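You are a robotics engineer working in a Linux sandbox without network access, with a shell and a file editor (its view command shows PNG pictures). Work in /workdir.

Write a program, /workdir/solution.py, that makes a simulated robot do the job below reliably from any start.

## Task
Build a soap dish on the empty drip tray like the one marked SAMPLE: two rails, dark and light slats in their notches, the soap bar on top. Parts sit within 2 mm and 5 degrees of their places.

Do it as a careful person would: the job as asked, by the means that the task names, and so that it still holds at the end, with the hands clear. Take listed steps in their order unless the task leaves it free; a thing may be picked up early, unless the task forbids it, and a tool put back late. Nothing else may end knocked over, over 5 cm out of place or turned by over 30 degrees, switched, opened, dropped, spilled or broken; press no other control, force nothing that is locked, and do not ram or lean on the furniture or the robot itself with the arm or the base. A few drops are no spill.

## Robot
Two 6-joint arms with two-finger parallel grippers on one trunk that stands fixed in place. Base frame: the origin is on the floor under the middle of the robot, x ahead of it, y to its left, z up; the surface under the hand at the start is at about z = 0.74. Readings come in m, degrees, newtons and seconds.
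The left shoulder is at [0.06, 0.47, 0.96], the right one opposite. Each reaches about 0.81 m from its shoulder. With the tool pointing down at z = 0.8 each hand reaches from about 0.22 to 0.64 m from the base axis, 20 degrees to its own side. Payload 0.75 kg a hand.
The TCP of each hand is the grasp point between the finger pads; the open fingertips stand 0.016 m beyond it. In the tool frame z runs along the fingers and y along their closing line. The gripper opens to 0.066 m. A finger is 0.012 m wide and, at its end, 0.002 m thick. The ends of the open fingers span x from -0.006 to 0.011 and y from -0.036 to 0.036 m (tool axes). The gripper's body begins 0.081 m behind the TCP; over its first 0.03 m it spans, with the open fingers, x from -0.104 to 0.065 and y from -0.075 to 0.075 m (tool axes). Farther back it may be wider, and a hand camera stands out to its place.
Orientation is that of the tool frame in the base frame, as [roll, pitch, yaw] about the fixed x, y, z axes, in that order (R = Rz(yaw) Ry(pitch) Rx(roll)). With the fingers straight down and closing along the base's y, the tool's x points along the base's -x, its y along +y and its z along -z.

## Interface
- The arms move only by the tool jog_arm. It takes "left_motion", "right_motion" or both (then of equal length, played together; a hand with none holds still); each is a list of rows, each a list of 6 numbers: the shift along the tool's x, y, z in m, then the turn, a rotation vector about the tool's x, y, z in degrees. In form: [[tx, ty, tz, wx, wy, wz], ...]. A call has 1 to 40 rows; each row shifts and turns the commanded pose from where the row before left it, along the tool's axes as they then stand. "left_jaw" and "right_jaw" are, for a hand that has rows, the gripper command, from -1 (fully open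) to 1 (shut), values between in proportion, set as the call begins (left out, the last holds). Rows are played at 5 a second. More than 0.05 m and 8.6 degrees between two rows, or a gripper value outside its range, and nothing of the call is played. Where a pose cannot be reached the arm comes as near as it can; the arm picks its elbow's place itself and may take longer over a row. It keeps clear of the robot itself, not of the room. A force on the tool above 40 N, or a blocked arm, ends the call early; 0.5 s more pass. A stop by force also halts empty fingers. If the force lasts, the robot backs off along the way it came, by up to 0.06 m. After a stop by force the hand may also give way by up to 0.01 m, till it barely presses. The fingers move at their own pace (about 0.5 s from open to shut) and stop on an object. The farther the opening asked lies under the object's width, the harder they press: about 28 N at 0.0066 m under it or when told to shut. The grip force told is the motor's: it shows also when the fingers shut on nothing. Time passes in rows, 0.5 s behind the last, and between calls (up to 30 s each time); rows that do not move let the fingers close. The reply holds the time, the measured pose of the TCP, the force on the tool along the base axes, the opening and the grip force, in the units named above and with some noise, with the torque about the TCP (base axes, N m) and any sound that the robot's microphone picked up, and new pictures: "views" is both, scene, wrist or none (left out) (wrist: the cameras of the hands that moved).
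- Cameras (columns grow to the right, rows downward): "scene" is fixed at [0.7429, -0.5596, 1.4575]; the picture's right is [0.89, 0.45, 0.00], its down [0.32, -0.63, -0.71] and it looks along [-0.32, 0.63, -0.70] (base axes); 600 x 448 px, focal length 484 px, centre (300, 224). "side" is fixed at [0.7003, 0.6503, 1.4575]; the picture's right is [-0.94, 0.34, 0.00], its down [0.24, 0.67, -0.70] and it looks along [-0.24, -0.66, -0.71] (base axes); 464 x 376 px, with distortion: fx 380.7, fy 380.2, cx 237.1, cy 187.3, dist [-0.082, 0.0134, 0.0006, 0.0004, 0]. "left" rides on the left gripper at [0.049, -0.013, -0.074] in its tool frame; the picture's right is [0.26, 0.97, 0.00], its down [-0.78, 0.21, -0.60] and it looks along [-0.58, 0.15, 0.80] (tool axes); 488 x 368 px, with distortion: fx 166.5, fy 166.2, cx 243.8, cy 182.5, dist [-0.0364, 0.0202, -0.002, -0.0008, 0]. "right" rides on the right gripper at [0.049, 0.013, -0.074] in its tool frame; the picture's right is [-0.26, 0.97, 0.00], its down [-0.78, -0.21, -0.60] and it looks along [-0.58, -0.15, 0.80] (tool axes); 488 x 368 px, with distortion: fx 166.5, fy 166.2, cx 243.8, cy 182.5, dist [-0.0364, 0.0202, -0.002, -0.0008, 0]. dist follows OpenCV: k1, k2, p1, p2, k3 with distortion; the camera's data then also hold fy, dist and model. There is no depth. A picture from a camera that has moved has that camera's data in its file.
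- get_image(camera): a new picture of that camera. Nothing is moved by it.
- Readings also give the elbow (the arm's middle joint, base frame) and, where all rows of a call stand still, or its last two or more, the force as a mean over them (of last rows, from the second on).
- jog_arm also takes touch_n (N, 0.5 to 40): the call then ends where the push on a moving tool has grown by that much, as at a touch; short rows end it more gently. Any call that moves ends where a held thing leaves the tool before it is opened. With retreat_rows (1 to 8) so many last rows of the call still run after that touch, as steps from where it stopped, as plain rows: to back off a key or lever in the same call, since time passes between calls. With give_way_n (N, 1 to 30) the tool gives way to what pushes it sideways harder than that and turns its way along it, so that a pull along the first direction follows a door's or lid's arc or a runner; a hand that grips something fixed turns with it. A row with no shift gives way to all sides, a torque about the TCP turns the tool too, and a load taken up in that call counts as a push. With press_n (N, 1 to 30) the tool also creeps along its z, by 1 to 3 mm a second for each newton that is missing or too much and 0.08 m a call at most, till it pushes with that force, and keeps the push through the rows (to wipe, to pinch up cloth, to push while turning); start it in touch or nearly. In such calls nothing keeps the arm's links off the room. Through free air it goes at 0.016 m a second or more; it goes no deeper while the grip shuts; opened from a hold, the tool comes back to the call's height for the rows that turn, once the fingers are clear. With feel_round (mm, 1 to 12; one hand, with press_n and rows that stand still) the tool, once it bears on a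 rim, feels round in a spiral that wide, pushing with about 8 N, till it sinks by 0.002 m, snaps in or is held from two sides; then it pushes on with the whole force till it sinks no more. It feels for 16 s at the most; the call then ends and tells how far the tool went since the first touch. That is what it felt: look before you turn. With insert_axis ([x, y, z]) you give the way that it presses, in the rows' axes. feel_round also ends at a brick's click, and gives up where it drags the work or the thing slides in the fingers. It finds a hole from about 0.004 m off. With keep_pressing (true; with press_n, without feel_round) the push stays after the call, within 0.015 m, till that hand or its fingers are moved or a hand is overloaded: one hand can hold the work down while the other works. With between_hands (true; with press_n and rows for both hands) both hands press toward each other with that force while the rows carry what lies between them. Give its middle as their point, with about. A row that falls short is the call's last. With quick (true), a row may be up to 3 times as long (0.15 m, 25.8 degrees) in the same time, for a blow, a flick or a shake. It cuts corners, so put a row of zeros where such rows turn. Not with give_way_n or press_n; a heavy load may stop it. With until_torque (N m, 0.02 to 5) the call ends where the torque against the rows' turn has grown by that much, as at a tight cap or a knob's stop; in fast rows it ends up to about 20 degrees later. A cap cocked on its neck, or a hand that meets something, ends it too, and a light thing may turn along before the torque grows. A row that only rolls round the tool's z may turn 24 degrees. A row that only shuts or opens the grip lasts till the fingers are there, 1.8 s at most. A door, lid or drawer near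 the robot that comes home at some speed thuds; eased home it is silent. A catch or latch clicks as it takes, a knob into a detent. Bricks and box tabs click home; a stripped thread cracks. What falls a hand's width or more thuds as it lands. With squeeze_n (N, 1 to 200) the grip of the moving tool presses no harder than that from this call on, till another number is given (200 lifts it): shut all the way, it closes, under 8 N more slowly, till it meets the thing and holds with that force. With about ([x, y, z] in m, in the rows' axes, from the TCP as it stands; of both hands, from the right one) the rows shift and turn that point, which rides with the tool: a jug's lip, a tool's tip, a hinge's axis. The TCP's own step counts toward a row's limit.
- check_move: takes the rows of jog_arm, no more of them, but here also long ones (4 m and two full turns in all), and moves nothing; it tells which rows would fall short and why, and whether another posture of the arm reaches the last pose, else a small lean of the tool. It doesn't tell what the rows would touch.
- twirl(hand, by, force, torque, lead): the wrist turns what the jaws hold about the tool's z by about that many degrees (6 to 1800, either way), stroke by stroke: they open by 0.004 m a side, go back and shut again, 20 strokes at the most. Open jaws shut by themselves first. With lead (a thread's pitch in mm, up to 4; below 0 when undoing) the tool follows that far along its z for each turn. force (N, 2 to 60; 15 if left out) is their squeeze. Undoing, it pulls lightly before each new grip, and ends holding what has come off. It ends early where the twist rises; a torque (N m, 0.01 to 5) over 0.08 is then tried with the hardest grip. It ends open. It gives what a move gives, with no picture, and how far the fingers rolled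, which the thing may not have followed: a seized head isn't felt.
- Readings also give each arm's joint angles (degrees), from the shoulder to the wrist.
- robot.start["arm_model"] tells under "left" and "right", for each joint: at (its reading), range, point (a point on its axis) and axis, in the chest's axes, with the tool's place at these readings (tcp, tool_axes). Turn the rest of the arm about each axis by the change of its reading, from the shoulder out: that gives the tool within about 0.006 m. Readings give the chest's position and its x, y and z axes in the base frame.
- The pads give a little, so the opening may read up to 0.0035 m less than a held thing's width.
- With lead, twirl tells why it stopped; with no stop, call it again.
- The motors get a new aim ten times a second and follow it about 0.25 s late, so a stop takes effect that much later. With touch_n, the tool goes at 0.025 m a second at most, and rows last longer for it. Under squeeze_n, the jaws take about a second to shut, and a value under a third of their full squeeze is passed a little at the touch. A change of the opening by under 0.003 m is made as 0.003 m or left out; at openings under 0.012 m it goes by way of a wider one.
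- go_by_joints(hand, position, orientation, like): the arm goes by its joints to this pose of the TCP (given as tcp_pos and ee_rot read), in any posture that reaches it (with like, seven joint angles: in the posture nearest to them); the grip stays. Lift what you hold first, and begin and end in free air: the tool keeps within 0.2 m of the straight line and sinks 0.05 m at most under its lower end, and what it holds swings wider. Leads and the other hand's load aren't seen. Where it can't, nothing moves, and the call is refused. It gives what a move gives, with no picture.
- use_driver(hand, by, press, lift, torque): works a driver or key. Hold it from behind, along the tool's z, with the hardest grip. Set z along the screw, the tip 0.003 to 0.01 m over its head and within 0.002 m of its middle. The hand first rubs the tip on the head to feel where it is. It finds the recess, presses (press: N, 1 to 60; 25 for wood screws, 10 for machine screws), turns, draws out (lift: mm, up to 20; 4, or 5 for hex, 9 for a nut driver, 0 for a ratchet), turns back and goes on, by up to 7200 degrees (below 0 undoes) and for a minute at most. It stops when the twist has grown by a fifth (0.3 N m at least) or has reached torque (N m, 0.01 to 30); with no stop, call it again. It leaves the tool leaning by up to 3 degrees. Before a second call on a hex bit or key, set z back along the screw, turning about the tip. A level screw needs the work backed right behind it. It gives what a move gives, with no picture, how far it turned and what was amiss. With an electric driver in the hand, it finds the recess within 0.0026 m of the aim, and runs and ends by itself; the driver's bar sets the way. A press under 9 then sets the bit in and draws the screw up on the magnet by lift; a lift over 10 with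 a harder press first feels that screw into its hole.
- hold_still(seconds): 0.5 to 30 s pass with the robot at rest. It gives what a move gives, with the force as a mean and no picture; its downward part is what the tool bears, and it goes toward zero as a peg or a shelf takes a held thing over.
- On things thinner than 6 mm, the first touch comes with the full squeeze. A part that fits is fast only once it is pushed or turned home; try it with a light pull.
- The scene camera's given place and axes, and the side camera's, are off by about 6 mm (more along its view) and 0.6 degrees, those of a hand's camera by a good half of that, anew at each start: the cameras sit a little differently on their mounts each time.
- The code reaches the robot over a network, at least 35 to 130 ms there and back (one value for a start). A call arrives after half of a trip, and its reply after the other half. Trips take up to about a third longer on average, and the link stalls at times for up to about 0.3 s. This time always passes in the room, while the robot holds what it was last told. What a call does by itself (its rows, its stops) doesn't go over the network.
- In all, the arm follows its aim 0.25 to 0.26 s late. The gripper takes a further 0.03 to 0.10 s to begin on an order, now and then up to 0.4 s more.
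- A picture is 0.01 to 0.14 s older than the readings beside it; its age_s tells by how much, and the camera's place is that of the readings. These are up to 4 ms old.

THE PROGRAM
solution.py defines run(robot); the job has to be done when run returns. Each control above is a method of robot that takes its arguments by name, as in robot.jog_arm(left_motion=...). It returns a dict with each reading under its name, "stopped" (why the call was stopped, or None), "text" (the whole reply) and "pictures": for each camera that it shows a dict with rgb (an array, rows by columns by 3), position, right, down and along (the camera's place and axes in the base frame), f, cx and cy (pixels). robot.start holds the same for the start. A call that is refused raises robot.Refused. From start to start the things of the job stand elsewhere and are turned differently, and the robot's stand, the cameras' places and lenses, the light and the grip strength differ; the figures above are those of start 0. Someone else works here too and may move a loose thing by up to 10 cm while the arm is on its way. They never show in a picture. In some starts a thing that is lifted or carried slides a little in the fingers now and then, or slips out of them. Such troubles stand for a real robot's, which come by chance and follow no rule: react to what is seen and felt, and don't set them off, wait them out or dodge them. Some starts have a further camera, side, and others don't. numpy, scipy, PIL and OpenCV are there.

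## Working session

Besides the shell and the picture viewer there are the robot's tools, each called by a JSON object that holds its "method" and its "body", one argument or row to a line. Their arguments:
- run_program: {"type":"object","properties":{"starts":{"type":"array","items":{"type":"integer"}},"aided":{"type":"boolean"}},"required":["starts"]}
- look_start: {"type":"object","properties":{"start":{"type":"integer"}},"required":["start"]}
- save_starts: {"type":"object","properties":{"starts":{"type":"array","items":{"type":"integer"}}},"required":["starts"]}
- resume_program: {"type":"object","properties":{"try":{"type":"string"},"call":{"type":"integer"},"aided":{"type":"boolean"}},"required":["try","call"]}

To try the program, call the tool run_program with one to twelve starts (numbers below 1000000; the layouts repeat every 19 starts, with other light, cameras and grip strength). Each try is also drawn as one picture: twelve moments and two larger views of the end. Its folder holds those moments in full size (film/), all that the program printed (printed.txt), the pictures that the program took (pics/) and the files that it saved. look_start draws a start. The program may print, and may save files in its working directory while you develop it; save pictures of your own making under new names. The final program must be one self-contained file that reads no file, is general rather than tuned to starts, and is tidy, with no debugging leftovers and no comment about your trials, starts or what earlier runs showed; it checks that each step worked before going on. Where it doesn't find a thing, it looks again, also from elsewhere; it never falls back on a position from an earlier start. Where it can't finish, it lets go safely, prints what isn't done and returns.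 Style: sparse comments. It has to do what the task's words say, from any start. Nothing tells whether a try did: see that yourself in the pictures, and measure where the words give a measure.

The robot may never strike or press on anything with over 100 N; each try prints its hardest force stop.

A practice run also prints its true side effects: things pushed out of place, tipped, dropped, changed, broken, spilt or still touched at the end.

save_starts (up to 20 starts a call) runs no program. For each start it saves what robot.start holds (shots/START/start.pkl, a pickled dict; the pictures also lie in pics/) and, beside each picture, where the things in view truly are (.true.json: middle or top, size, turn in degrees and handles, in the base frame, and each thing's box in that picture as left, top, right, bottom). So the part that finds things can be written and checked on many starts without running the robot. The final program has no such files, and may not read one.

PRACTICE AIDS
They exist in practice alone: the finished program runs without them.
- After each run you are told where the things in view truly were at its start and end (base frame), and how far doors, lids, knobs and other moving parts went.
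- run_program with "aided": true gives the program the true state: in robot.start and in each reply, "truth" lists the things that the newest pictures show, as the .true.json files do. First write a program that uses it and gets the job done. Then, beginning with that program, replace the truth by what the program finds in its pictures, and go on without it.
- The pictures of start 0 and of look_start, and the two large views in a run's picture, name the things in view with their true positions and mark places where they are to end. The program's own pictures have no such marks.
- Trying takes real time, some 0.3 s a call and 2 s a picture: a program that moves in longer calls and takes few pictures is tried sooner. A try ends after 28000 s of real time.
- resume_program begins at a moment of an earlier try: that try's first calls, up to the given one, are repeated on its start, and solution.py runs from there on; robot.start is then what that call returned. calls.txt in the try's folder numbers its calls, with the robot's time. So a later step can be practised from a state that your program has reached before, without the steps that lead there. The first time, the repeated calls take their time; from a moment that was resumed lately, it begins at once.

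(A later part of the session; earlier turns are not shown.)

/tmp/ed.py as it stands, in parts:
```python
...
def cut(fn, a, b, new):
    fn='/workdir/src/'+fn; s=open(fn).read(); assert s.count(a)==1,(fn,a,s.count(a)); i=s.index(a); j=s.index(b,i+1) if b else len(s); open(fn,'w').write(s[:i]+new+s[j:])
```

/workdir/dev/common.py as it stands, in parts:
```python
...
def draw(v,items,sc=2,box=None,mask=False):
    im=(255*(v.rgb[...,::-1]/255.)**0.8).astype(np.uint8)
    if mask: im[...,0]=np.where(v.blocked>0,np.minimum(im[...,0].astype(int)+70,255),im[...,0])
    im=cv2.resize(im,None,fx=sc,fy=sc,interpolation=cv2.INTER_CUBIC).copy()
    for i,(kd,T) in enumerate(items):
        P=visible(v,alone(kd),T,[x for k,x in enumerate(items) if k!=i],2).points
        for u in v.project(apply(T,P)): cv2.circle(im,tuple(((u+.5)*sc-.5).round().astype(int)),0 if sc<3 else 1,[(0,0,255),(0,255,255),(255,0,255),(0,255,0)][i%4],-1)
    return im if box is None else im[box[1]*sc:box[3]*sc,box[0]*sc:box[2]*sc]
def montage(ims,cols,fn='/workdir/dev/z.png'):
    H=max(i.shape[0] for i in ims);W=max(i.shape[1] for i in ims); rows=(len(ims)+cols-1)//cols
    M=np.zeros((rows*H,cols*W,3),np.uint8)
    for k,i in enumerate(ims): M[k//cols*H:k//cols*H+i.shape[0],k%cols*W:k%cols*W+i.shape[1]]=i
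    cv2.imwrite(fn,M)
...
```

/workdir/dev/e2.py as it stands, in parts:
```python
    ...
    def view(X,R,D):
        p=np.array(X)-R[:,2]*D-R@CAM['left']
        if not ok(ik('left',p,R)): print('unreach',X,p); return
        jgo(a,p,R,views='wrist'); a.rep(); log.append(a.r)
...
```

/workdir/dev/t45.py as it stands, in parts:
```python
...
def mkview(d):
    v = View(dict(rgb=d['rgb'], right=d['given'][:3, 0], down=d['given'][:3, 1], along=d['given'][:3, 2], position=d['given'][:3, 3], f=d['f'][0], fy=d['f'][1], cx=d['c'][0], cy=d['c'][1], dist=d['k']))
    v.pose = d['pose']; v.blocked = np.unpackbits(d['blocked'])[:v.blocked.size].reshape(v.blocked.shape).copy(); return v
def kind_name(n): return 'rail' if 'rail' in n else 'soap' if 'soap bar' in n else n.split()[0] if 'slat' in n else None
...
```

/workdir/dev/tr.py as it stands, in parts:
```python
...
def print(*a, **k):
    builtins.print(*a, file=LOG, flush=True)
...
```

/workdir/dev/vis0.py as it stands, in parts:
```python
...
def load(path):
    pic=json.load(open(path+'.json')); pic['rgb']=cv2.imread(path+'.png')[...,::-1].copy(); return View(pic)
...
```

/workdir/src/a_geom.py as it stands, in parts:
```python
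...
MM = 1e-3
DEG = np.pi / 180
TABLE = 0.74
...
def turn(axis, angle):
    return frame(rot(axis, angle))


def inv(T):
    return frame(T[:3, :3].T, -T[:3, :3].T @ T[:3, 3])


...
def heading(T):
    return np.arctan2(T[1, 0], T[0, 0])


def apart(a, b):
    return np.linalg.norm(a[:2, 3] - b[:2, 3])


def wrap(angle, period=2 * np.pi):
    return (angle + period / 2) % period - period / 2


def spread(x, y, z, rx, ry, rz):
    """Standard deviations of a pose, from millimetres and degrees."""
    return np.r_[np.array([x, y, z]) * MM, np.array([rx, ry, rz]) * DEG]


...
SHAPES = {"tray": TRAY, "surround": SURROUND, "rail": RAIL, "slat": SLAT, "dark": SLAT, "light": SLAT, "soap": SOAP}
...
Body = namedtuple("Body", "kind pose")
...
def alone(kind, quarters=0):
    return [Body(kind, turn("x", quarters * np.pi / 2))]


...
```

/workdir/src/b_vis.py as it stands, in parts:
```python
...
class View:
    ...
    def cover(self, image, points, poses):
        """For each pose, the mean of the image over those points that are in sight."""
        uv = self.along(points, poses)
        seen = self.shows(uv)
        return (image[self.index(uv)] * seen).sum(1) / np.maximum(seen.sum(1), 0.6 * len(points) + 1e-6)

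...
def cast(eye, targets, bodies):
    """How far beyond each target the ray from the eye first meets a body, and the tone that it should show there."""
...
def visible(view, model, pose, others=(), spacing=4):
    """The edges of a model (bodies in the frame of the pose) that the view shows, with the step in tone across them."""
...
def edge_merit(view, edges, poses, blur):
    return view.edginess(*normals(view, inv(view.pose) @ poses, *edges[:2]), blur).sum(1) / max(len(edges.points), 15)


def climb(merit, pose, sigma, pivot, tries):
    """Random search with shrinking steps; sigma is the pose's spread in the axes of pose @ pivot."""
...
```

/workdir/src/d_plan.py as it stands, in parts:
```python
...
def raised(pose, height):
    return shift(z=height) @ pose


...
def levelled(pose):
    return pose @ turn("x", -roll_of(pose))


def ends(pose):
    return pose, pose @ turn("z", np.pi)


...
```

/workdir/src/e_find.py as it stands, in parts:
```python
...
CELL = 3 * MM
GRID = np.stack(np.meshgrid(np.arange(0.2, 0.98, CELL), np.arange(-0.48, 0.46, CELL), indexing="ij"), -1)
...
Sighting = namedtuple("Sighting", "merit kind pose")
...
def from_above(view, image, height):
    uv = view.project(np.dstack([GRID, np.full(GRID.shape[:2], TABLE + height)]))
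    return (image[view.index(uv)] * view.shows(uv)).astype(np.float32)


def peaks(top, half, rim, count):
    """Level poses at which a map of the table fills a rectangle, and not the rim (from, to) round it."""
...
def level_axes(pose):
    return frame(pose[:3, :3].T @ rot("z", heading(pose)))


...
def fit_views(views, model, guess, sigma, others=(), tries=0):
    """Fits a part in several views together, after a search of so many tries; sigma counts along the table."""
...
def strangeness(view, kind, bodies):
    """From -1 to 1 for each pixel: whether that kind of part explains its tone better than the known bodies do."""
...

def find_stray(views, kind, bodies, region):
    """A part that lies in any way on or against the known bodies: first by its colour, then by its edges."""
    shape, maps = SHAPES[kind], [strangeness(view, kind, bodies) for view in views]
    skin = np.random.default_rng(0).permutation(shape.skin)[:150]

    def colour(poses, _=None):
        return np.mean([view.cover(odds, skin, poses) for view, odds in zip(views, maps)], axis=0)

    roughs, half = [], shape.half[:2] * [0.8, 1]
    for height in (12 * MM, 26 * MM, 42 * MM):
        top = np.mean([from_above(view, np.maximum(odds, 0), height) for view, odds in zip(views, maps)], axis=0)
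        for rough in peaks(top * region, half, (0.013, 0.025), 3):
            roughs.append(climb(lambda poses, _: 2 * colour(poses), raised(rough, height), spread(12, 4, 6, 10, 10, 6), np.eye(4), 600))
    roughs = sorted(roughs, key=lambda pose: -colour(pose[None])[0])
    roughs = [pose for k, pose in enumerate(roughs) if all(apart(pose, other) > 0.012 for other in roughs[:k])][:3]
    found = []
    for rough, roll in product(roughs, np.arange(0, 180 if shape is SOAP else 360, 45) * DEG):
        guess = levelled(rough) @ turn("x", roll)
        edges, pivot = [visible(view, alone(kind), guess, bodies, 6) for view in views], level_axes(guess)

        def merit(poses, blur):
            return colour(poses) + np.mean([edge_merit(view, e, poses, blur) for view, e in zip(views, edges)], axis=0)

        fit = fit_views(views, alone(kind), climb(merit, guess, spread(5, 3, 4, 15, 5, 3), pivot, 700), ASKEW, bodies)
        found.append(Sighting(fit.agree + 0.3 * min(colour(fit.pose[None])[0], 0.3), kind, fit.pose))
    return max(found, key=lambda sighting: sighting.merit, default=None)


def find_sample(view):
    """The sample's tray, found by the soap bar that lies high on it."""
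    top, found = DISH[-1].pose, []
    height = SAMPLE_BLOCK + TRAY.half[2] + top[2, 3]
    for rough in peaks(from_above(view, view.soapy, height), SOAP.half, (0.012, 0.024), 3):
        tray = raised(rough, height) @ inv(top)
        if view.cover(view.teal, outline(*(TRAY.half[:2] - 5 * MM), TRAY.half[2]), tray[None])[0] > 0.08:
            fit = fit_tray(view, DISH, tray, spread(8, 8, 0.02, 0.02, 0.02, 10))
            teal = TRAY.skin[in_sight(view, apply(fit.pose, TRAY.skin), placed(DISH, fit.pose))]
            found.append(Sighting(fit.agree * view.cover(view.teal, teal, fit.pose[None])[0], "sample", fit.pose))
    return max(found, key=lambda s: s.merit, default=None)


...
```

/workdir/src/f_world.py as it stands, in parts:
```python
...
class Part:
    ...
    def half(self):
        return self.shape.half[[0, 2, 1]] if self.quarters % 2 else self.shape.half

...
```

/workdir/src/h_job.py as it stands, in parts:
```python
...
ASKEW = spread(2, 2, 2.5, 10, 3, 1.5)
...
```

```bash
cd /workdir; cat src/d_plan.py src/g_plan.py; cat dev/t47.py dev/build.sh dev/dg.sh dev/x4.py dev/x9.py dev/tr.py
```

```text
# ---------------------------------------------------------------- room for the hand

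def cloud(corners, spacing):
    """Points on the lines between all the corners of a convex lump (mm)."""
    corners = np.array(corners, float)
    points = np.concatenate([np.linspace(a, b, int(np.linalg.norm(b - a) / spacing) + 2)
                             for k, a in enumerate(corners) for b in corners[:k]])
    return points[np.unique(np.round(points / spacing), axis=0, return_index=True)[1]] * MM


def brick(xs, ys, zs):
    return [(x, y, z) for x in xs for y in ys for z in zs]


FINGER = np.concatenate([MM * np.array(brick((-1, 10), (0, 2.6), (16.5,))), cloud(FINGER_LUMPS[0] / MM, 7),
                         cloud(brick((-25, 27), (7, 36), (-68, -45)), 18)])
PALM = np.concatenate([cloud(brick((-25, 25), (-75, 75), (-111, -81)), 20), cloud(brick((35, 65), (-25, 25), (-95, -65)), 20),
                       cloud(brick((-30, 30), (-35, 35), (-215, -111)), 30),
                       cloud([(x, y, z) for y in (-22, 22) for x, z in ((-103, -95), (-63, -113), (-112, -117))], 12)])
TIP = np.array([4.5, 0, 16.5]) * MM
Box = namedtuple("Box", "half pose")
STAND = [Box(np.array([0.3, 0.7, 0.03]), shift(-0.11, 0, 0.81)), Box(np.array([0.1, 0.06, 0.5]), shift(-0.02, 0, 1.2)),
         *(Box(np.array([0.1, 0.1, 0.1]), shift(0.06, y, 0.92)) for y in (-0.47, 0.47))]


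def hand_points(opening):
    return np.concatenate([both_fingers(FINGER, opening), PALM])


def clearance(points, poses, boxes):
    """The least distance between the boxes and points that ride along the poses."""
    points = np.concatenate([apply(pose, points) for pose in poses])
    least = 1.0
    for half, pose in boxes:
        out = np.maximum(abs((points - pose[:3, 3]) @ pose[:3, :3]) - half, 0)
        least = min(least, np.sqrt((out * out).sum(1).min()))
    return least


def raised(pose, height):
    return shift(z=height) @ pose


def facing(way, lean):
    """The tool's axes, leaning toward a heading with the hand camera ahead."""
    return turn("z", way) @ turn("y", -lean) @ turn("x", np.pi)


def grasp(along, height, lean, roll=0.0):
    """The tool in a part's frame, the fingertips that far along it and that far above its middle."""
    return shift(along, 0, height) @ turn("x", roll) @ facing(0, lean) @ shift(*-TIP)


def squared(hold):
    """The nearest grasp that has the pads flat on the part's sides."""
    return grasp(*apply(hold, TIP)[::2], np.arctan2(hold[0, 2], -hold[2, 2]))


def tipped(shape, roll):
    """Tips a part over its lower long edge."""
    edge = shape.half * [0, -np.sign(roll), -1]
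    return shift(*edge) @ turn("x", roll) @ shift(*-edge)


def roll_of(pose):
    return np.arctan2(pose[2, 1], pose[2, 2])


def levelled(pose):
    return pose @ turn("x", -roll_of(pose))


def ends(pose):
    return pose, pose @ turn("z", np.pi)


def nearer_end(pose, like):
    return max(ends(pose), key=lambda end: end[:3, 0] @ like[:3, 0])


def swing(side, start, goal, laps):
    """Poses that take the wrist round the shoulder and turn the tool about the vertical."""
    ends, leans = [], []
    for pose in (start, goal):
        w = pose[:3, 3] - pose[:3, 2] * TOOL - shoulder(side)
        yaw = np.arctan2(pose[1, 1], pose[0, 1])
        ends.append(np.array([np.hypot(w[0], w[1]), np.arctan2(w[1], w[0]), w[2], yaw]))
        leans.append(turn("z", -yaw) @ frame(pose[:3, :3]))
    change = ends[1] - ends[0]
    change[3] = wrap(change[3]) + 2 * np.pi * laps
    bend = np.linalg.norm(log(inv(leans[0]) @ leans[1])[3:])
    count = int(max((abs(change) / [0.035, 4 * DEG, 0.035, 7.5 * DEG]).max(), bend / (6 * DEG))) + 2
    poses = []
    for share in np.arange(1, count + 1) / count:
        radius, azimuth, z, yaw = ends[0] + change * share
        wrist = shoulder(side) + [radius * np.cos(azimuth), radius * np.sin(azimuth), z]
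        poses.append(shift(*wrist) @ turn("z", yaw) @ between(*leans, share) @ shift(z=TOOL))
    return poses


def column(pose, height):
    count = int(abs(height) / 0.025) + 1
    return [raised(pose, height * k / count) for k in range(count + 1)]


def route(hand, goal, points, boxes):
    """Joint angles along the lowest clear way to the goal: up, round and down."""
    start = hand.pose
    for level in TABLE + np.array([0.062, 0.08, 0.1, 0.13, 0.17, 0.22]):
        up, down = (column(pose, max(level - pose[2, 3], 0)) for pose in (start, goal))
        for laps in (0, 1, -1):
            across = swing(hand.side, up[-1], down[-1], laps)
            path = np.array([hand.joints(pose) for pose in up[1:] + across + down[-2::-1]])
            low, high = np.minimum(Q_MIN, hand.q) - DEG, np.maximum(Q_MAX, hand.q) + DEG
            if (path >= low).all() and (path <= high).all() and abs(np.diff(path, axis=0)).max() < 30 * DEG:
                if clearance(points, across, boxes) > 14 * MM:
                    return path
    up, down = (column(pose, max(TABLE + 0.24 - pose[2, 3], 0)) for pose in (start, goal))
    up, down = ([q for q in map(hand.joints, poses) if q[2] > Q_MIN[2] - DEG] for poses in (up, down))
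    aloft = np.r_[min((up[-1][0] + down[-1][0]) / 2, 45 * DEG), 15 * DEG, 85 * DEG]
    for stops in ([up[-1], down[-1]], [up[-1], np.r_[aloft, up[-1][3:]], np.r_[aloft, down[-1][3:]], down[-1]]):
        across = [q for a, b in zip(stops, stops[1:]) for q in np.linspace(a, b, int(abs(b - a).max() / (4 * DEG)) + 2)[1:]]
        if clearance(points, [hand.pose_at(q) for q in across], boxes) > 14 * MM:
            return np.array(up[1:] + across + down[-2::-1])
    raise NoWay(f"the {hand.name} arm has no clear way")


# ---------------------------------------------------------------- choosing the next move

# How far under a part's top the fingertips go.
DEPTH = {RAIL: 6.5 * MM, SLAT: 7 * MM, SOAP: 13 * MM}
# Where along a part the fingers may hold it to set it in, with what each place costs.
HOLDS = {RAIL: {-10.5 * MM: 0, -36.5 * MM: 2.5}, SLAT: {2 * MM: 0, -5 * MM: 0.8, -12 * MM: 2.5}, SOAP: {0 * MM: 0, -12 * MM: 1}}
# Where the one hand holds a toppled part, and where the other takes it over.
HANDOVER = {RAIL: (-36.5 * MM, -36.5 * MM), SLAT: (-12 * MM, -32 * MM), SOAP: (-22 * MM, -22 * MM)}
LEANS = np.array([42, 38, 33, 27]) * DEG
PICK_ROLLS = np.array([0, 5, -5, 10, -10, 15, 20, 24, 28, 32, 36]) * DEG

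Setting = namedtuple("Setting", "cost hand along lean goal roll seat")
Move = namedtuple("Move", "cost hand part start hold setting")


def inward(hand, pose):
    """The sign of the roll that tips a part's top toward the hand's shoulder."""
    return -np.sign(apply(inv(pose), shoulder(hand.side))[1])


def within_reach(hand, pose):
    away = (pose[:3, 3] - shoulder(hand.side)) * [1, 1, 0]
    return all(reachable(hand.joints(shift(*step) @ pose)) for step in (unit(away) * 4 * MM, (0, 0, 0.04)))


def room(world, tool, part):
    """What is left between the opened hand and everything but the part, on its way down to this pose."""
    poses, boxes = (tool, raised(tool, 12 * MM), raised(tool, 30 * MM)), world.boxes(part)
    return min(clearance(both_fingers(FINGER, part.opening), poses, boxes), clearance(PALM, poses, [TABLE_TOP, *boxes]) - 6 * MM)


def best_pick(world, hand, part, pose, along, lean):
    """The cheapest grasp at that place and lean, from either end of the part; None if there is none."""
    found = []
    for start in ends(levelled(pose)):
        for roll in PICK_ROLLS * inward(hand, start):
            lowest = 1.8 * MM + 5 * MM * np.sin(lean) + part.opening / 2 * abs(np.sin(roll)) - part.half[2]
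            hold = grasp(along, max(part.half[2] - DEPTH[part.shape], lowest), lean, roll)
            if within_reach(hand, start @ hold):
                left = room(world, start @ hold, part)
                if left > (3 * MM if part.on_table else 0):
                    cost = (roll / (11 * DEG)) ** 2 * part.half[1] / min(part.half[1:]) + max(8 - left / MM, 0) * 0.4
                    found.append(Move(cost, hand, part, start, hold, None))
                    break
    return min(found, key=lambda move: move.cost, default=None)


def all_settings(world, kind):
    """All the ways to hold a part over an empty place, each with the least roll that brings it within reach."""
    shape, found = SHAPES[kind], []
    seats = next((seats for seats in world.empty_seats() if any(seat.kind == kind for seat in seats)), [])
    boxes = [box for box in world.boxes() if apart(box.pose, world.tray) > 0.07]
    neighbours = [part.box for part in world.parts if part.seat and part.shape is shape]
    points = hand_points(min(2 * shape.half[1] + 9 * MM, OPEN))
    for hand, seat, (along, penalty), lean in product(world.hands, (seat for seat in seats if seat.kind == kind), HOLDS[shape].items(), LEANS):
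        hold = grasp(along, shape.half[2] - DEPTH[shape], lean)
        for roll, goal in product(np.arange(0.1 if shape is SOAP else 10, 30, 1.5) * DEG, ends(world.tray @ seat.pose)):
            tool = goal @ tipped(shape, roll * inward(hand, goal)) @ hold
            if within_reach(hand, tool) and clearance(points, [tool], boxes) > 4 * MM:
                cost = np.interp(roll / DEG, (10, 19, 30), (0, 4.5, 22)) + penalty + 3 * abs(lean - 38 * DEG) + world.whim()
                cost += max(4 - clearance(points, [tool], neighbours) / MM, 0) * 0.5
                found.append(Setting(cost, hand, along, lean, goal, roll * inward(hand, goal), seat))
                break
    return sorted(found, key=lambda setting: setting.cost)


def direct_moves(world, settings, part, pose):
    picks = {}
    for setting in settings:
        key = setting.hand, setting.along, setting.lean
        if key not in picks:
            picks[key] = best_pick(world, setting.hand, part, pose, setting.along, setting.lean)
        if picks[key]:
            yield picks[key]._replace(cost=setting.cost + picks[key].cost, setting=setting)


def resting_place(world, settings, hand, part, hold):
    """A free spot on which the hand can lay the part, with the cost of taking it on from there."""
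    spots = [on_table(x, y, yaw, part.half[2]) for x in np.arange(0.3, 0.53, 0.032)
             for y in np.arange(-0.256, 0.26, 0.032) for yaw in np.array([-60, -30, 0, 30, 60]) * DEG]
    points, boxes, best = part.skeleton, world.boxes(part), (np.inf, None)
    for spot in sorted(spots, key=lambda spot: apart(spot, part.pose)):
        for goal in ends(spot):
            if within_reach(hand, goal @ hold) and clearance(points, [spot], boxes) > 25 * MM and room(world, goal @ hold, part) > 8 * MM:
                cost = min((move.cost for move in direct_moves(world, settings[:4], part, goal)), default=30)
                best = min(best, (cost, goal), key=lambda place: place[0])
                if part.quarters or not settings or cost < settings[0].cost + 1:
                    return best
    return best


def side_move(world, settings, part):
    """Takes a part up to turn it over, or to lay it where it is easier to take on."""
    end = part.half[0] - 12 * MM
    places = HANDOVER[part.shape][:1] if part.quarters and part.on_table else (end / 2, 0, -end / 2, -end)
    moves = []
    for hand, along, lean in product(world.hands, places, np.array([0, 12, 24, 33, 42]) * DEG):
        move = best_pick(world, hand, part, part.pose, along, lean)
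        if move:
            moves.append(move._replace(cost=move.cost + 2 * abs(lean - 33 * DEG) + 10 * abs(along + 5 * MM) + world.whim()))
    best = None
    for move in sorted(moves, key=lambda move: move.cost)[:4]:
        cost, spot = resting_place(world, settings, move.hand, part, squared(move.hold))
        if spot is not None and (not best or move.cost + cost + 2.5 + 3 * part.moves < best.cost):
            best = move._replace(cost=move.cost + cost + 2.5 + 3 * part.moves)
            if part.quarters or not settings or cost < settings[0].cost + 1:
                break
    return best


def choose(world, busy):
    """Parts that lie askew on the tray or on others come first, then those for the open places."""
    kinds = {seat.kind for seat in world.open_seats()}
    strays = sorted((part for part in world.loose if not part.on_table), key=lambda part: -part.pose[2, 3])
    parts = strays[:1] or [part for part in world.loose if part.kind in kinds]
    settings = {kind: all_settings(world, kind) for kind in {part.kind for part in parts}}
    direct = len(strays) < 2 and all(part.misses < 2 for part in strays)
    moves = [move for part in parts if direct and part.kind in kinds and not part.quarters
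             for move in direct_moves(world, settings[part.kind], part, part.pose)]
    least = min((options[0].cost for options in settings.values() if options), default=0)
    if min((move.cost for move in moves), default=np.inf) > least + 2.5:
        moves += filter(None, (side_move(world, settings[part.kind], part) for part in parts))
    if not moves:
        raise Trouble(f"no {' or '.join(settings)} part can be reached")
    return min(moves, key=lambda move: move.cost + 0.3 * (move.hand is not busy))


def meeting(world, giver, taker, part):
    """Where the giver holds a toppled part out, the quarter turn by which it changes hands, and the taker's grasp."""
    best = -np.inf, None
    for quarter, x, z, yaw, roll, lean in product([k for k in (1, -1) if (k - part.quarters) % 4 != 2], (0.32, 0.37, 0.42, 0.47),
                                                  (0.13, 0.18), (70, 90, 110), (30, 45, 60), (30, 42)):
        place = on_table(x, 0, -giver.side * yaw * DEG, z) @ turn("x", -quarter * roll * DEG)
        hold = grasp(HANDOVER[part.shape][1], part.half[1] - DEPTH[part.shape], lean * DEG)
        tools = place @ giver.hold, place @ turn("x", quarter * np.pi / 2) @ turn("z", np.pi) @ hold
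        joints = [hand.joints(tool @ shift(z=back)) for hand, tool in zip((giver, taker), tools) for back in (0, -0.05)]
        margin = np.minimum(joints - Q_MIN, Q_MAX - joints).min()
        if margin > best[0] and clearance(hand_points(OPEN), tools, [TABLE_TOP, *world.boxes(part)]) > 25 * MM:
            best = margin, (place, quarter, hold)
    if best[0] < 0:
        raise Trouble("the hands have no place to meet")
    return best[1]


def viewpoint(world, hand, target, bearing=0.0, spin=0.0, distance=0.115, lean=30 * DEG):
    """A pose from which the hand's camera has the target in the clear half of its picture."""
    points, boxes = hand_points(OPEN), [TABLE_TOP, *world.boxes()]
    for aside, further, more in product(np.array([0, 20, -20]) * DEG, (0, 0.04, 0.09), np.array([0, 6, -6, 12, -15, 18, -25]) * DEG):
        way = np.arctan2(*(target - shoulder(hand.side))[1::-1]) + (bearing + aside) * hand.side
        pose = shift(*target) @ facing(way, lean + more) @ turn("z", spin * hand.side) @ shift(-0.022, 0, -distance - further)
        q = hand.joints(pose)
        if reachable(q) and q[1] < 62 * DEG and clearance(points, [pose], boxes) > 20 * MM:
            return pose
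    raise NoWay(f"the {hand.name} hand cannot look there")
__name__ = 'x'; exec(open('/workdir/dev/t45.py').read())
ims = []
for f in sys.argv[1:]:
    d = pickle.load(open('/workdir/runs/' + f + '.pkl', 'rb')); views = [mkview(v) for v in d['views']]; known = [Body(*b) for b in d['known']]
    t0 = time.time(); s = find_stray(views, d['kind'], known, np.linalg.norm(GRID - d['spot'][:2], axis=2) < 0.16); print(f, s and s.merit, time.time() - t0)
    for v in views:
        c = v.project(s.pose[:3, 3]).astype(int); box = (max(c[0] - 75, 0), max(c[1] - 60, 0), max(c[0] - 75, 0) + 150, max(c[1] - 60, 0) + 120)
        ims.append(draw(v, [(s.kind, s.pose)], 2, box))
    m = strangeness(views[0], d['kind'], known); c = views[0].project(s.pose[:3, 3]).astype(int); x, y = max(c[0] - 75, 0), max(c[1] - 60, 0)
    ims.append(cv2.cvtColor(cv2.resize(np.uint8((m + 1) * 127)[y:y + 120, x:x + 150], None, fx=2, fy=2), cv2.COLOR_GRAY2BGR))
montage(ims, 4)
#!/bin/bash
cd /workdir; cat src/[a-z]_*.py "$@" > solution.py; python -c "import ast;ast.parse(open('solution.py').read())"
#!/bin/bash
# digest: dg.sh run [pattern]
for r in /workdir/runs/$1_start*; do echo "== ${r##*/}"; grep -a "${2:-^MOVE\|^DROP\|^STRAY\|^short\|STOP\|TROUBLE\|GAVE\|SOUND\|UNSEAT\|^stopped\|Error\|Trouble}" $r/log.txt | sed 's/change .*tip/tip/' | cut -c1-${3:-140}; done


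def run(robot):
    robot = watch(robot); PROBE[0] = False
    job = Job(robot); JOB.append(job)
    try:
        job.build()
    except Exception as e:
        import traceback; print('GAVE UP', traceback.format_exc()); builtins.print(repr(e)[:100])
    job.withdraw()
    builtins.print('seated', len(job.world.seated), 't', NOW[0])


def run(robot):
    robot = watch(robot); job = Job(robot); JOB.append(job); rng = np.random.default_rng(int(abs(robot.start['left_tcp_pos'][0]) * 1e4)); real = job.hover; left = [5]; last = [None]
    def hover(setting, x, y, z):
        hand, w = setting.hand, job.world
        key = (hand.load.kind, len(w.seated))
        if left[0] and key != last[0] and rng.random() < 0.7:
            last[0] = key
            others = [p for p in w.loose if p is not hand.load]
            for _ in range(60):
                c = w.tray[:3, 3] + rng.uniform(-1, 1, 3) * [0.07, 0.09, 0]
                if others and rng.random() < 0.12: c = others[rng.integers(len(others))].pose[:3, 3] + rng.uniform(-1, 1, 3) * [0.02, 0.02, 0]
                top = max([TABLE + 0.016] + [p.pose[2, 3] + p.half[2] for p in w.parts if p is not hand.load])
                tool = frame(rot('z', rng.uniform(-0.7, 0.7)), [c[0], c[1], top + rng.uniform(0.028, 0.045)]) @ frame(job.offset(setting, 0, 0, 0)[:3, :3])
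                if within_reach(hand, tool): break
            job.travel(hand, tool); left[0] -= 1
            print('DROP', hand.load.kind, ((tool - w.tray)[:3, 3] / MM).round()); hand.grip(OPEN)
            raise Trouble('dropped on purpose')
        return real(setting, x, y, z)
    job.hover = hover
    try:
        job.build()
    except Exception as e:
        import traceback; print('GAVE UP', traceback.format_exc()); builtins.print(repr(e)[:100])
    job.withdraw()
    builtins.print('seated', len(job.world.seated), 't', NOW[0])


import pickle, time, sys
np.set_printoptions(precision=1, suppress=True, linewidth=170)
U = np.array([1e3] * 3 + [1 / DEG] * 3)
import builtins
LOG = sys.stdout if 'cv2' in globals() and 'montage' in globals() else open('log.txt', 'a')
def print(*a, **k):
    builtins.print(*a, file=LOG, flush=True)
LAGS = []; MOVED = [None]; COUNT = [0]; JOB = []; CALLS = [0]; LAST = [{}]; BEFORE = [None]; NOW = [0.0]; TRUTH = {}; PROBE = [False]
def snap(tag, view, items, **more):
    COUNT[0] += 1; job = JOB[0]; w = job.world
    d = dict(tag=tag, rgb=view.rgb, f=view.f, c=view.c, k=view.k, pose=view.pose, given=view.given, blocked=np.packbits(view.blocked),
             items=[tuple(i) for i in items], truth=LAST[0].get('truth'), call=CALLS[0], tray=w.tray, before=BEFORE[0], sample=w.sample and tuple(w.sample), bottles=[tuple(b) for b in w.bottles],
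             parts=[(p.kind, p.body.pose, p.seat and p.seat.pose) for p in w.parts], hands=[(h.name, h.q, h.pose, h.mount, h.gap, h.hold, h.error, h.force) for h in job.hands], busy=job.busy and job.busy.name, **more)
    pickle.dump(d, open('v%03d.pkl' % COUNT[0], 'wb'))
    return 'v%03d' % COUNT[0]
def watch(robot):
    class R:
        start = robot.start; Refused = robot.Refused
        def __getattr__(self, n):
            f = getattr(robot, n)
            def g(*a, **k):
                CALLS[0] += 1; LAST[0] = f(*a, **k); NOW[0] = LAST[0].get('t', NOW[0])
                if LAST[0].get('stopped'): print('  STOP', CALLS[0], LAST[0]['stopped'])
                if 'thud' in LAST[0].get('text', ''): print('  SOUND', CALLS[0], [l for l in LAST[0]['text'].split('\n') if 'thud' in l])
                note_truth(LAST[0]); return LAST[0]
            return g
    note_truth(robot.start)
    return R()
def note_truth(r):
    for t in r.get('truth') or []:
        if t['name'] == 'drip tray': TRUTH['tray'] = frame(rot('z', t['yaw'] * DEG), t['centre'])
def kind_name(n):
    return 'rail' if 'rail' in n else 'soap' if 'soap bar' in n else n.split()[0] if 'slat' in n else None
def true_miss(kind, pose):
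    T = [t for t in LAST[0].get('truth') or [] if kind_name(t['name']) == kind]
    if not T or 'tray' not in TRUTH: return ''
    tr = min(ends(TRUTH['tray']), key=lambda e: abs(wrap(heading(e) - heading(JOB[0].world.tray))))
    pose = tr @ inv(JOB[0].world.tray) @ pose
    t = min(T, key=lambda t: np.linalg.norm(t['centre'] - pose[:3, 3]))
    return 'TRUE %s %s tilt %s d %s %.1f' % ((np.array(t['centre']) - tr[:3, 3]) * 1000, t.get('yaw'), t.get('tilt'), (pose[:3, 3] - t['centre']) / MM, wrap(heading(pose) - t.get('yaw', 0) * DEG, np.pi) / DEG)
def true_offset(m):
    T = [t for t in LAST[0].get('truth') or [] if kind_name(t['name']) == m.seat.kind]
    if not T or 'tray' not in TRUTH: return ''
    g = min(ends(TRUTH['tray']), key=lambda e: abs(wrap(heading(e) - heading(JOB[0].world.tray)))) @ inv(JOB[0].world.tray) @ m.goal
    t = min(T, key=lambda t: np.linalg.norm(t['centre'] - g[:3, 3]))
    return ' TRUE %s yaw %.0f tilt %s' % (apply(inv(g), t['centre']) / MM * [1, np.sign(m.roll), 1], wrap(t['yaw'] * DEG - heading(g), np.pi) / DEG, t.get('tilt'))
def trace(tag, hand=None, *a):
    w = JOB[0].world
    if tag == 'tray':
        view, fit = a
        print('  tray', hand.name, 'agree %.2f' % fit.agree, 'inn', log(inv(w.tray) @ fit.pose) * U, 'err', hand.error[:6] / DEG, hand.error[6:9] / MM, round(hand.error[9] / DEG, 2), snap(tag, view, [('tray', w.tray)]))
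    elif tag in ('part', 'held'):
        view, fit, part = a
        h = inv(fit.pose) @ hand.pose
        print('  ' + tag, part.kind, 'agree %.2f' % fit.agree if tag == 'held' else '%s merit %.2f %s' % (fit.kind, fit.merit, np.round(FEAT, 2).tolist()), 'change', log(inv(part.pose) @ fit.pose) * U, 'tip', apply(h, TIP) / MM, 'lean %.1f' % (np.arctan2(h[0, 2], -h[2, 2]) / DEG),
              snap(tag, view, placed(part.model, fit.pose), part=w.parts.index(part)), true_miss(part.kind, fit.pose))
    elif tag == 'seat':
        view, fit, part = a
        if part.moves and (fit.agree < 0.7 or part is MOVED[0]): print('  seat', part.kind, 'agree %.2f' % fit.agree, log(inv(part.pose) @ fit.pose) * U, snap(tag, view, [(part.kind, fit.pose)], part=w.parts.index(part)) if part is MOVED[0] else '', true_miss(part.kind, fit.pose))
    elif tag == 'sample':
        print('SAMPLE agree %.2f' % a[1].agree, log(inv(w.sample.pose) @ a[1].pose) * U, snap(tag, a[0], placed(DISH, a[1].pose)))
    elif tag == 'see':
        BEFORE[0] = a[0].pose
    elif tag == 'sweep':
        snap(tag, a[0], [])
    elif tag == 'probe':
        if not PROBE[0]: print('  ' + a[0], apply(inv(w.tray), hand.pose[:3, 3]) / MM, 'F', hand.force)
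        else:
            r = JOB[0].robot.get_image(camera=hand.name); view = hand.place(View(r['pictures'][hand.name])); pose = hand.pose @ inv(hand.hold)
            print('  probe', a[0], apply(inv(w.tray), hand.pose[:3, 3]) / MM, 'F', hand.force, snap(a[0], view, [(a[1].kind, pose)], part=w.parts.index(a[1])), true_miss(a[1].kind, pose))
    elif tag == 'world':
        print('WORLD t %.0f tray' % NOW[0], w.tray[:2, 3] / MM, '%.1f' % (heading(w.tray) / DEG), 'sample', w.sample and ('%.2f' % w.sample.merit, (w.sample.pose - w.tray)[:2, 3] / MM), [round(float(np.median(t)), 2) if t else None for t in w.tones], 'bottles', [((b.pose - w.tray)[:2, 3] / MM).round().tolist() for b in w.bottles])
        print('   ', ' | '.join('%s%s %.2f %s %d' % (p.kind, '*' if p.seat else '/%d' % p.quarters * bool(p.quarters), p.merit, ((p.pose - w.tray)[:2, 3] / MM).round().astype(int), heading(p.pose) / DEG) for p in w.parts))
    elif tag in ('down', 'shut'):
        print('  ' + tag, 'miss', (hand.pose[:3, 3] - a[0][:3, 3]) / MM, 'F', hand.force, 'gap %.1f' % (hand.gap / MM))
    elif tag == 'lag':
        LAGS.append([*(hand.pose - a[0])[:3, 3] / MM, hand.q[2] / DEG]); np.save('lags.npy', LAGS)
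    elif tag == 'stray':
        views, kind, known, spot, s = a; COUNT[0] += 1
        pickle.dump(dict(views=[dict(rgb=v.rgb, f=v.f, c=v.c, k=v.k, pose=v.pose, given=v.given, blocked=np.packbits(v.blocked)) for v in views], kind=kind, known=[tuple(b) for b in known], spot=spot,
                         found=s and tuple(s), truth=LAST[0].get('truth'), tray=w.tray, true_tray=TRUTH.get('tray')), open('stray%03d.pkl' % COUNT[0], 'wb'))
        print('STRAY', kind, COUNT[0], s and ('%.2f' % s.merit, 'roll %.0f pitch %.0f' % (roll_of(s.pose) / DEG, np.arcsin(s.pose[2, 0]) / DEG), true_miss(kind, s.pose)))
    elif tag == 'step':
        m = a[1]; txt = ''
        if PROBE[0]:
            r = JOB[0].robot.get_image(camera=hand.name); view = hand.place(View(r['pictures'][hand.name])); txt = snap('step', view, [(m.seat.kind, hand.pose @ inv(hand.hold))], goal=m.goal, roll=m.roll) + true_offset(m)
        print('  step', a[0].offset_now(m), 'F', hand.force, txt)
    elif tag == 'move':
        m = a[0]; tip = apply(m.hold, TIP); MOVED[0] = m.part; s = m.setting
        print('MOVE', CALLS[0], 't%.0f' % NOW[0], m.part.kind + '/%d' % m.part.quarters * bool(m.part.quarters), ((m.start - w.tray)[:2, 3] / MM).round().astype(int), hand.name[0], 'c%.1f' % m.cost, 'a%.0f' % (tip[0] / MM), 'l%.0f' % (np.arcsin(m.hold[0, 2]) / DEG), 'p%.0f' % (np.arcsin(m.hold[2, 1]) / DEG),
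              'SEAT %s r%.1f' % (((s.goal - w.tray)[:2, 3] / MM).round().astype(int), s.roll / DEG) if s else 'STAGE')
    elif tag == 'stage':
        print('  stage', ((a[0] - w.tray)[:2, 3] / MM).round(), round(heading(a[0]) / DEG))
    elif tag == 'state':
        save_state(JOB[0], 'state%03d.pkl' % CALLS[0])
    else:
        print(tag, getattr(hand, 'name', hand), *a)
def plain(v):
    return ('__' + type(v).__name__, tuple(v)) if isinstance(v, (Body, Sighting)) else [plain(x) for x in v] if isinstance(v, list) else v
def rich(v):
    return globals()[v[0][2:]](*v[1]) if isinstance(v, tuple) and isinstance(v[0], str) and v[0][:2] == '__' else [rich(x) for x in v] if isinstance(v, list) else v
def save_state(job, fn):
    f = lambda o, skip: {k: plain(v) for k, v in o.__dict__.items() if k not in skip}
    pickle.dump(dict(job=f(job, ('robot', 'hands', 'world', 'busy', 'hover')), world=f(job.world, ('hands', 'parts')), calls=CALLS[0], busy=job.busy and job.busy.name, truth=TRUTH,
                     parts=[f(p, ('shape',)) for p in job.world.parts], hands=[f(h, ('robot', 'load')) for h in job.hands], loads=[h.load and job.world.parts.index(h.load) for h in job.hands]), open(fn, 'wb'))
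def load_state(robot, fn):
    d = pickle.load(open(fn, 'rb')); CALLS[0] = d['calls']; TRUTH.update(d['truth'])
    def make(cls, fields, **more):
        o = cls.__new__(cls); o.__dict__.update({k: rich(v) for k, v in fields.items()}, **more); return o
    hands = [make(Hand, h, robot=robot) for h in d['hands']]
    world = make(World, d['world'], hands=hands, parts=[make(Part, p, shape=SHAPES[p['kind']]) for p in d['parts']])
    for h, k in zip(hands, d['loads']): h.load = None if k is None else world.parts[k]
    JOB.append(make(Job, d['job'], robot=robot, hands=hands, world=world, busy=next((h for h in hands if h.name == d['busy']), None)))
    return JOB[0]
```

```bash
cd /workdir; ls runs/*/stray*.pkl | tr '\n' ' '; echo; cat dev/t45.py; cat dev/vw.py | head -40; dev/dg.sh 030 "^STRAY\|^DROP" 170
```

```text
runs/030_start40/stray022.pkl runs/030_start40/stray072.pkl runs/030_start40/stray080.pkl runs/030_start40/stray088.pkl runs/030_start40/stray096.pkl runs/030_start40/stray104.pkl runs/030_start42/stray042.pkl runs/030_start42/stray070.pkl runs/030_start42/stray074.pkl runs/030_start42/stray096.pkl runs/030_start46/stray022.pkl runs/030_start46/stray081.pkl runs/030_start46/stray089.pkl runs/030_start46/stray093.pkl runs/030_start46/stray118.pkl runs/030_start46/stray153.pkl 
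"""collects the inspection views of runs with truth labels"""
exec(open('/workdir/dev/common.py').read())
def mkview(d):
    v = View(dict(rgb=d['rgb'], right=d['given'][:3, 0], down=d['given'][:3, 1], along=d['given'][:3, 2], position=d['given'][:3, 3], f=d['f'][0], fy=d['f'][1], cx=d['c'][0], cy=d['c'][1], dist=d['k']))
    v.pose = d['pose']; v.blocked = np.unpackbits(d['blocked'])[:v.blocked.size].reshape(v.blocked.shape).copy(); return v
def kind_name(n): return 'rail' if 'rail' in n else 'soap' if 'soap bar' in n else n.split()[0] if 'slat' in n else None
def cases(runs):
    for r in runs:
        fs = sorted(glob.glob(r + '/v*.pkl')); prev = None
        for f in fs:
            d = pickle.load(open(f, 'rb'))
            if d['tag'] == 'tray' and prev is not None and prev['tag'] == 'tray' and any(p[2] is not None for p in d['parts']) and all(h[4] > 0.06 or h[0] != d['busy'] for h in d['hands']) and all(h[4] > 0.06 or h[0] != prev['busy'] for h in prev['hands']):
                yield f, prev, d
            prev = d
if __name__ == '__main__':
    out = []
    for f, a, b in cases(sorted(glob.glob('/workdir/runs/02[45]_start*'))):
        if 'start33' in f and int(f[-7:-4]) > 72: continue
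        out.append((f, a, b))
    pickle.dump(out, open('/tmp/seats.pkl', 'wb')); print(len(out))
# usage: vw.py run_dir n n n ... [-s scale] [-c cols] [-b x0,y0,x1,y1] [-r raw]
exec(open('/workdir/dev/common.py').read())
import argparse
def loadview(fn):
    d=pickle.load(open(fn,'rb'))
    v=View(dict(right=[1,0,0],down=[0,1,0],along=[0,0,1],position=[0,0,0],rgb=d['rgb'],f=d['f'][0],fy=d['f'][1],cx=d['c'][0],cy=d['c'][1],dist=d['k']))
    v.pose=d['pose']; v.given=d['given']; v.blocked=np.unpackbits(d['blocked'])[:v.blocked.size].reshape(v.blocked.shape).copy()
    return v,[Body(*i) for i in d['items']],d
if __name__=='__main__' and 'vw.py' in sys.argv[0]:
    ap=argparse.ArgumentParser(); ap.add_argument('run'); ap.add_argument('n',nargs='+',type=int); ap.add_argument('-s',type=int,default=1); ap.add_argument('-c',type=int,default=3); ap.add_argument('-b'); ap.add_argument('-r',action='store_true')
    a=ap.parse_args(); ims=[]
    for n in a.n:
        v,items,d=loadview(f'{a.run}/v{n:03d}.pkl'); im=draw(v,[] if a.r else items,a.s,a.b and list(map(int,a.b.split(',')))).copy()
        cv2.putText(im,f'{n} {d["tag"]}',(4,14),0,.5,(255,255,255)); ims.append(im)
    montage(ims,min(a.c,len(ims)))
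== 030_start40
DROP rail [-16. -86.  45.]
STRAY rail 22 ('0.76', 'roll -172 pitch 9', 'TRUE [  3. -79.  16.] 47.0 tilt 17 d [12.8 13.1 -0.4] 0.2')
DROP rail [-1. 38. 51.]
STRAY rail 72 ('0.82', 'roll -101 pitch -16', 'TRUE [41. 85. 10.] 46.0 tilt 100 d [-0.3 -0.7 -5.5] -1.0')
STRAY rail 80 ('0.89', 'roll -90 pitch -12', 'TRUE [42. 86. 10.] 67.0 tilt 95 d [ 0.6 -0.5 -0.9] -0.4')
STRAY rail 88 ('0.83', 'roll -59 pitch -7', 'TRUE [61. 82.  8.] 68.0 tilt 72 d [0.4 0.4 0.3] 0.8')
STRAY rail 96 ('0.69', 'roll -174 pitch 10', 'TRUE [73. 75.  6.] 66.0 tilt 76 d [-3.6 -7.7  0.4] 10.4')
STRAY rail 104 ('0.96', 'roll -77 pitch -5', 'TRUE [73. 75.  6.] 66.0 tilt 76 d [0.6 0.9 1.1] 0.3')
== 030_start42
DROP dark [-1.  6. 64.]
STRAY dark 42 ('0.97', 'roll 86 pitch -1', 'TRUE [ 1.  6. 25.] -160.0 tilt 90 d [0.5 0.6 0.2] 0.4')
DROP light [-78. 157.  59.]
STRAY light 70 ('0.64', 'roll 10 pitch -25', 'TRUE [-60. 143.  21.] 31.0 tilt 90 d [  6.6 -12.4 -15.1] -19.1')
STRAY light 74 ('0.41', 'roll -173 pitch -1', 'TRUE [-60. 143.  21.] 31.0 tilt 90 d [-18.2  -5.3 -12.5] 5.0')
STRAY light 96 ('0.75', 'roll 123 pitch -14', 'TRUE [-60. 143.  21.] 31.0 tilt 90 d [ -5.8   6.2 -10.1] 6.4')
DROP light [-10. -86.  70.]
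DROP dark [19.  7. 57.]
== 030_start46
DROP rail [-32.  39.  48.]
STRAY rail 22 ('0.98', 'roll 94 pitch 0', 'TRUE [-2. 47. 13.] -123.0 tilt 90 d [-0.4  0.2 -0.3] -0.5')
DROP rail [-60.  16.  49.]
DROP dark [-41. -51.  55.]
STRAY dark 81 ('0.82', 'roll -133 pitch 22', 'TRUE [-49. -32.  17.] -166.0 tilt 117 d [ 0.3  0.3 -2. ] -0.6')
STRAY dark 89 ('0.65', 'roll -116 pitch -1', 'TRUE [-141.   23.    1.] 127.0 tilt 0 d [ 2.3  2.4 -6.6] -0.6')
STRAY dark 93 ('1.01', 'roll 93 pitch -20', 'TRUE [-69. -63.  12.] -171.0 tilt 91 d [-1.2 -3.6 -5.2] 0.0')
DROP light [-54.  33.  73.]
STRAY light 118 ('0.89', 'roll 58 pitch -24', 'TRUE [-45.  36.  18.] 139.0 tilt 72 d [-0.2  0.5  1. ] 0.3')
DROP light [-47. -76.  68.]
STRAY light 153 ('0.89', 'roll 82 pitch 11', 'TRUE [ -47. -122.   -3.] -38.0 tilt 90 d [-0.2 -0.9  2.7] 2.1')
```

```bash
cd /workdir; cat dev/common.py | head -30; cat > dev/t48.py <<'EOF'
__name__ = 'x'; exec(open('/workdir/dev/t45.py').read())
for f in sorted(glob.glob('/workdir/runs/*/stray*.pkl')):
    if sys.argv[1:] and not any(a in f for a in sys.argv[1:]): continue
    d = pickle.load(open(f, 'rb')); views = [mkview(v) for v in d['views']]; known = [Body(*b) for b in d['known']]
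    t0 = time.time(); s = find_stray(views, d['kind'], known, np.linalg.norm(GRID - d['spot'][:2], axis=2) < 0.16)
    txt = ''
    if s and d['true_tray'] is not None:
        tr = min(ends(d['true_tray']), key=lambda e: abs(wrap(heading(e) - heading(d['tray'])))); pose = tr @ inv(d['tray']) @ s.pose
        T = [t for t in d['truth'] if kind_name(t['name']) == d['kind']]
        if T:
            t = min(T, key=lambda t: np.linalg.norm(t['centre'] - pose[:3, 3]))
            txt = 'true %s tilt %s | d %s %.1f tilt %.0f' % (((t['centre'] - tr[:3, 3]) * 1000).round(), t.get('tilt'), ((pose[:3, 3] - t['centre']) / MM).round(1), wrap(heading(pose) - t['yaw'] * DEG, np.pi) / DEG, np.arccos(pose[2, 2]) / DEG)
    print(f[14:-4], d['kind'], s and '%.2f' % s.merit, '%.0fs' % (time.time() - t0), txt, flush=True)
EOF
cat > /tmp/e1.py <<'EOF'
exec(open('/tmp/ed.py').read())
cut('e_find.py', 'def find_stray(', 'def find_sample(', '''def unrest(shape, bodies, region):
    """Judges poses by how far the part would sink into the table and the bodies, or hang above them."""
    ground = np.c_[GRID[region], np.full(region.sum(), TABLE)]
    relief = np.full(region.shape, TABLE)
    relief[region] -= np.minimum(cast(ground.mean(0) + [0, 0, 8], ground, bodies)[0], 0)
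    low, high = cv2.erode(relief, np.ones((3, 3))), cv2.dilate(relief, np.ones((3, 3)))
    points = np.vstack([shape.corners, np.random.default_rng(0).permutation(shape.skin)[:150]])

    def distance(poses):
        spots = points @ np.swapaxes(poses[:, :3, :3], 1, 2) + poses[:, None, :3, 3]
        i, j = np.moveaxis(np.clip(np.rint((spots[..., :2] - GRID[0, 0]) / CELL), 0, np.array(region.shape) - 1).astype(int), 2, 0)
        return np.maximum(np.maximum((low[i, j] - spots[..., 2]).max(1), (spots[..., 2] - high[i, j]).min(1)) - 1.5 * MM, 0)
    return distance


def find_stray(views, kind, bodies, region):
    """A part that lies in any way on or against the known bodies: first by its colour, then by its edges."""
    shape, maps = SHAPES[kind], [strangeness(view, kind, bodies) for view in views]
    skin, distance = np.random.default_rng(0).permutation(shape.skin)[:150], unrest(shape, bodies, region)

    def colour(poses, _=None):
        return np.mean([view.cover(odds, skin, poses) for view, odds in zip(views, maps)], axis=0) - distance(poses) / (25 * MM)

    def settled(guess, sigma):
        edges = [visible(view, alone(kind), guess, bodies, 6) for view in views]
        pose = climb(lambda poses, blur: colour(poses) + np.mean([edge_merit(*pair, poses, blur) for pair in zip(views, edges)], axis=0),
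                     guess, sigma, level_axes(guess), 700)
        fit = fit_views(views, alone(kind), pose, ASKEW, bodies)
        return Sighting(fit.agree + 0.3 * min(colour(fit.pose[None])[0], 0.3) - distance(fit.pose[None])[0] / (25 * MM), kind, fit.pose)

    roughs, found = [], []
    for height in (12 * MM, 26 * MM, 42 * MM):
        top = np.mean([from_above(view, np.maximum(odds, 0), height) for view, odds in zip(views, maps)], axis=0)
        for rough in peaks(top * region, shape.half[:2] * [0.8, 1], (0.013, 0.025), 3):
            roughs.append(climb(lambda poses, _: 2 * colour(poses), raised(rough, height), spread(12, 4, 6, 10, 10, 6), np.eye(4), 600))
    roughs = sorted(roughs, key=lambda pose: -colour(pose[None])[0])
    roughs = [pose for k, pose in enumerate(roughs) if all(apart(pose, other) > 0.012 for other in roughs[:k])][:3]
    for sigma in (spread(5, 3, 4, 15, 5, 3), spread(12, 3, 3, 15, 4, 3), spread(5, 4, 5, 15, 8, 5)):
        found += [settled(levelled(rough) @ turn("x", roll * DEG), sigma) for rough in roughs for roll in range(0, 360, 45)]
        found.sort(key=lambda sighting: -sighting.merit)
        if not found or found[0].merit > 0.95:
            break
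        roughs = [found[0].pose]
    return found[0] if found else None


''')
EOF
cat /tmp/ed.py; python /tmp/e1.py; python dev/t48.py
```

```text
import sys,pickle,json,time,glob,os
for f in sorted(glob.glob('/workdir/src/[%s]_*.py'%os.environ.get('SRC','a-z'))): exec(compile(open(f).read(),f,'exec'))
np.set_printoptions(precision=2,suppress=True,linewidth=170)
U=np.array([1e3]*3+[1/DEG]*3)
def draw(v,items,sc=2,box=None,mask=False):
    im=(255*(v.rgb[...,::-1]/255.)**0.8).astype(np.uint8)
    if mask: im[...,0]=np.where(v.blocked>0,np.minimum(im[...,0].astype(int)+70,255),im[...,0])
    im=cv2.resize(im,None,fx=sc,fy=sc,interpolation=cv2.INTER_CUBIC).copy()
    for i,(kd,T) in enumerate(items):
        P=visible(v,alone(kd),T,[x for k,x in enumerate(items) if k!=i],2).points
        for u in v.project(apply(T,P)): cv2.circle(im,tuple(((u+.5)*sc-.5).round().astype(int)),0 if sc<3 else 1,[(0,0,255),(0,255,255),(255,0,255),(0,255,0)][i%4],-1)
    return im if box is None else im[box[1]*sc:box[3]*sc,box[0]*sc:box[2]*sc]
def montage(ims,cols,fn='/workdir/dev/z.png'):
    H=max(i.shape[0] for i in ims);W=max(i.shape[1] for i in ims); rows=(len(ims)+cols-1)//cols
    M=np.zeros((rows*H,cols*W,3),np.uint8)
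    for k,i in enumerate(ims): M[k//cols*H:k//cols*H+i.shape[0],k%cols*W:k%cols*W+i.shape[1]]=i
    cv2.imwrite(fn,M)
def readpose(r,h): return frame(Rotation.from_euler('xyz',r[h+'_ee_rot'],degrees=True).as_matrix(),r[h+'_tcp_pos'])
def sub(fn, old, new):
    fn='/workdir/src/'+fn; s=open(fn).read(); assert s.count(old)==1,(fn,old,s.count(old)); open(fn,'w').write(s.replace(old,new))
def cut(fn, a, b, new):
    fn='/workdir/src/'+fn; s=open(fn).read(); assert s.count(a)==1,(fn,a,s.count(a)); i=s.index(a); j=s.index(b,i+1) if b else len(s); open(fn,'w').write(s[:i]+new+s[j:])
030_start40/stray022 rail 0.96 9s true [  3. -79.  16.] tilt 17 | d [-0.4 -1.   0.2] -0.1 tilt 17
030_start40/stray072 rail 1.03 4s true [41. 85. 10.] tilt 100 | d [-0.5  0.3  0.2] -0.2 tilt 98
030_start40/stray080 rail 0.95 7s true [42. 86. 10.] tilt 95 | d [0.4 0.3 0.2] -0.3 tilt 90
030_start40/stray088 rail 0.96 6s true [61. 82.  8.] tilt 72 | d [0.  0.8 1.4] 0.5 tilt 72
030_start40/stray096 rail 0.95 8s true [73. 75.  6.] tilt 76 | d [0.8 1.1 0.7] 0.1 tilt 77
030_start40/stray104 rail 0.96 3s true [73. 75.  6.] tilt 76 | d [0.4 0.9 1.7] -0.1 tilt 77
030_start42/stray042 dark 1.02 6s true [ 1.  6. 25.] tilt 90 | d [0.5 0.7 0.1] 0.2 tilt 88
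030_start42/stray070 light 0.94 8s true [-60. 143.  21.] tilt 90 | d [ 0.3 -2.6  2.5] -3.4 tilt 90
030_start42/stray074 light 0.29 5s true [-60. 143.  21.] tilt 90 | d [-19.9  -2.1 -21.1] 1.2 tilt 4
030_start42/stray096 light 0.65 5s true [-60. 143.  21.] tilt 90 | d [ -4.1   9.9 -19. ] 2.0 tilt 11
030_start46/stray022 rail 0.95 4s true [-2. 47. 13.] tilt 90 | d [-0.6 -0.9 -0. ] -0.3 tilt 87
030_start46/stray081 dark 0.98 8s true [-49. -32.  17.] tilt 117 | d [-0.1  0.1 -0.5] -0.1 tilt 122
030_start46/stray089 dark 0.95 7s true [-69. -63.  12.] tilt 91 | d [-0.3  0.7 -1.2] -0.1 tilt 94
030_start46/stray093 dark 1.04 5s true [-69. -63.  12.] tilt 91 | d [-0.7 -0.7 -1.2] 0.0 tilt 90
030_start46/stray118 light 1.02 8s true [-45.  36.  18.] tilt 72 | d [0.1 0.2 0.5] 0.5 tilt 69
030_start46/stray153 light 1.02 3s true [ -47. -122.   -3.] tilt 90 | d [-0.4 -0.4  1.9] -0.2 tilt 81
```

```bash
cd /workdir; python - <<'EOF'
__name__ = 'x'; exec(open('/workdir/dev/t45.py').read())
ims=[]
for n in (70,74,96):
    d = pickle.load(open('/workdir/runs/030_start42/stray%03d.pkl'%n, 'rb')); views = [mkview(v) for v in d['views']]; known = [Body(*b) for b in d['known']]
    print(n, (d['spot']-d['tray'][:3,3])/MM, [(b.kind, ((b.pose-d['tray'])[:3,3]/MM).round().tolist()) for b in known if b.kind in('soap','light')])
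    for v in views: ims.append(draw(v, known, 1))
montage(ims,3)
EOF
```

```text
70 [-80.21 154.     2.01] [('soap', [-73.0, 157.0, 4.0]), ('light', [-74.0, 235.0, 1.0])]
74 [0. 0. 0.] [('soap', [-73.0, 157.0, 4.0]), ('light', [-74.0, 235.0, 1.0])]
96 [0. 0. 0.] [('soap', [-73.0, 157.0, 4.0]), ('light', [-68.0, 236.0, 1.0])]
```

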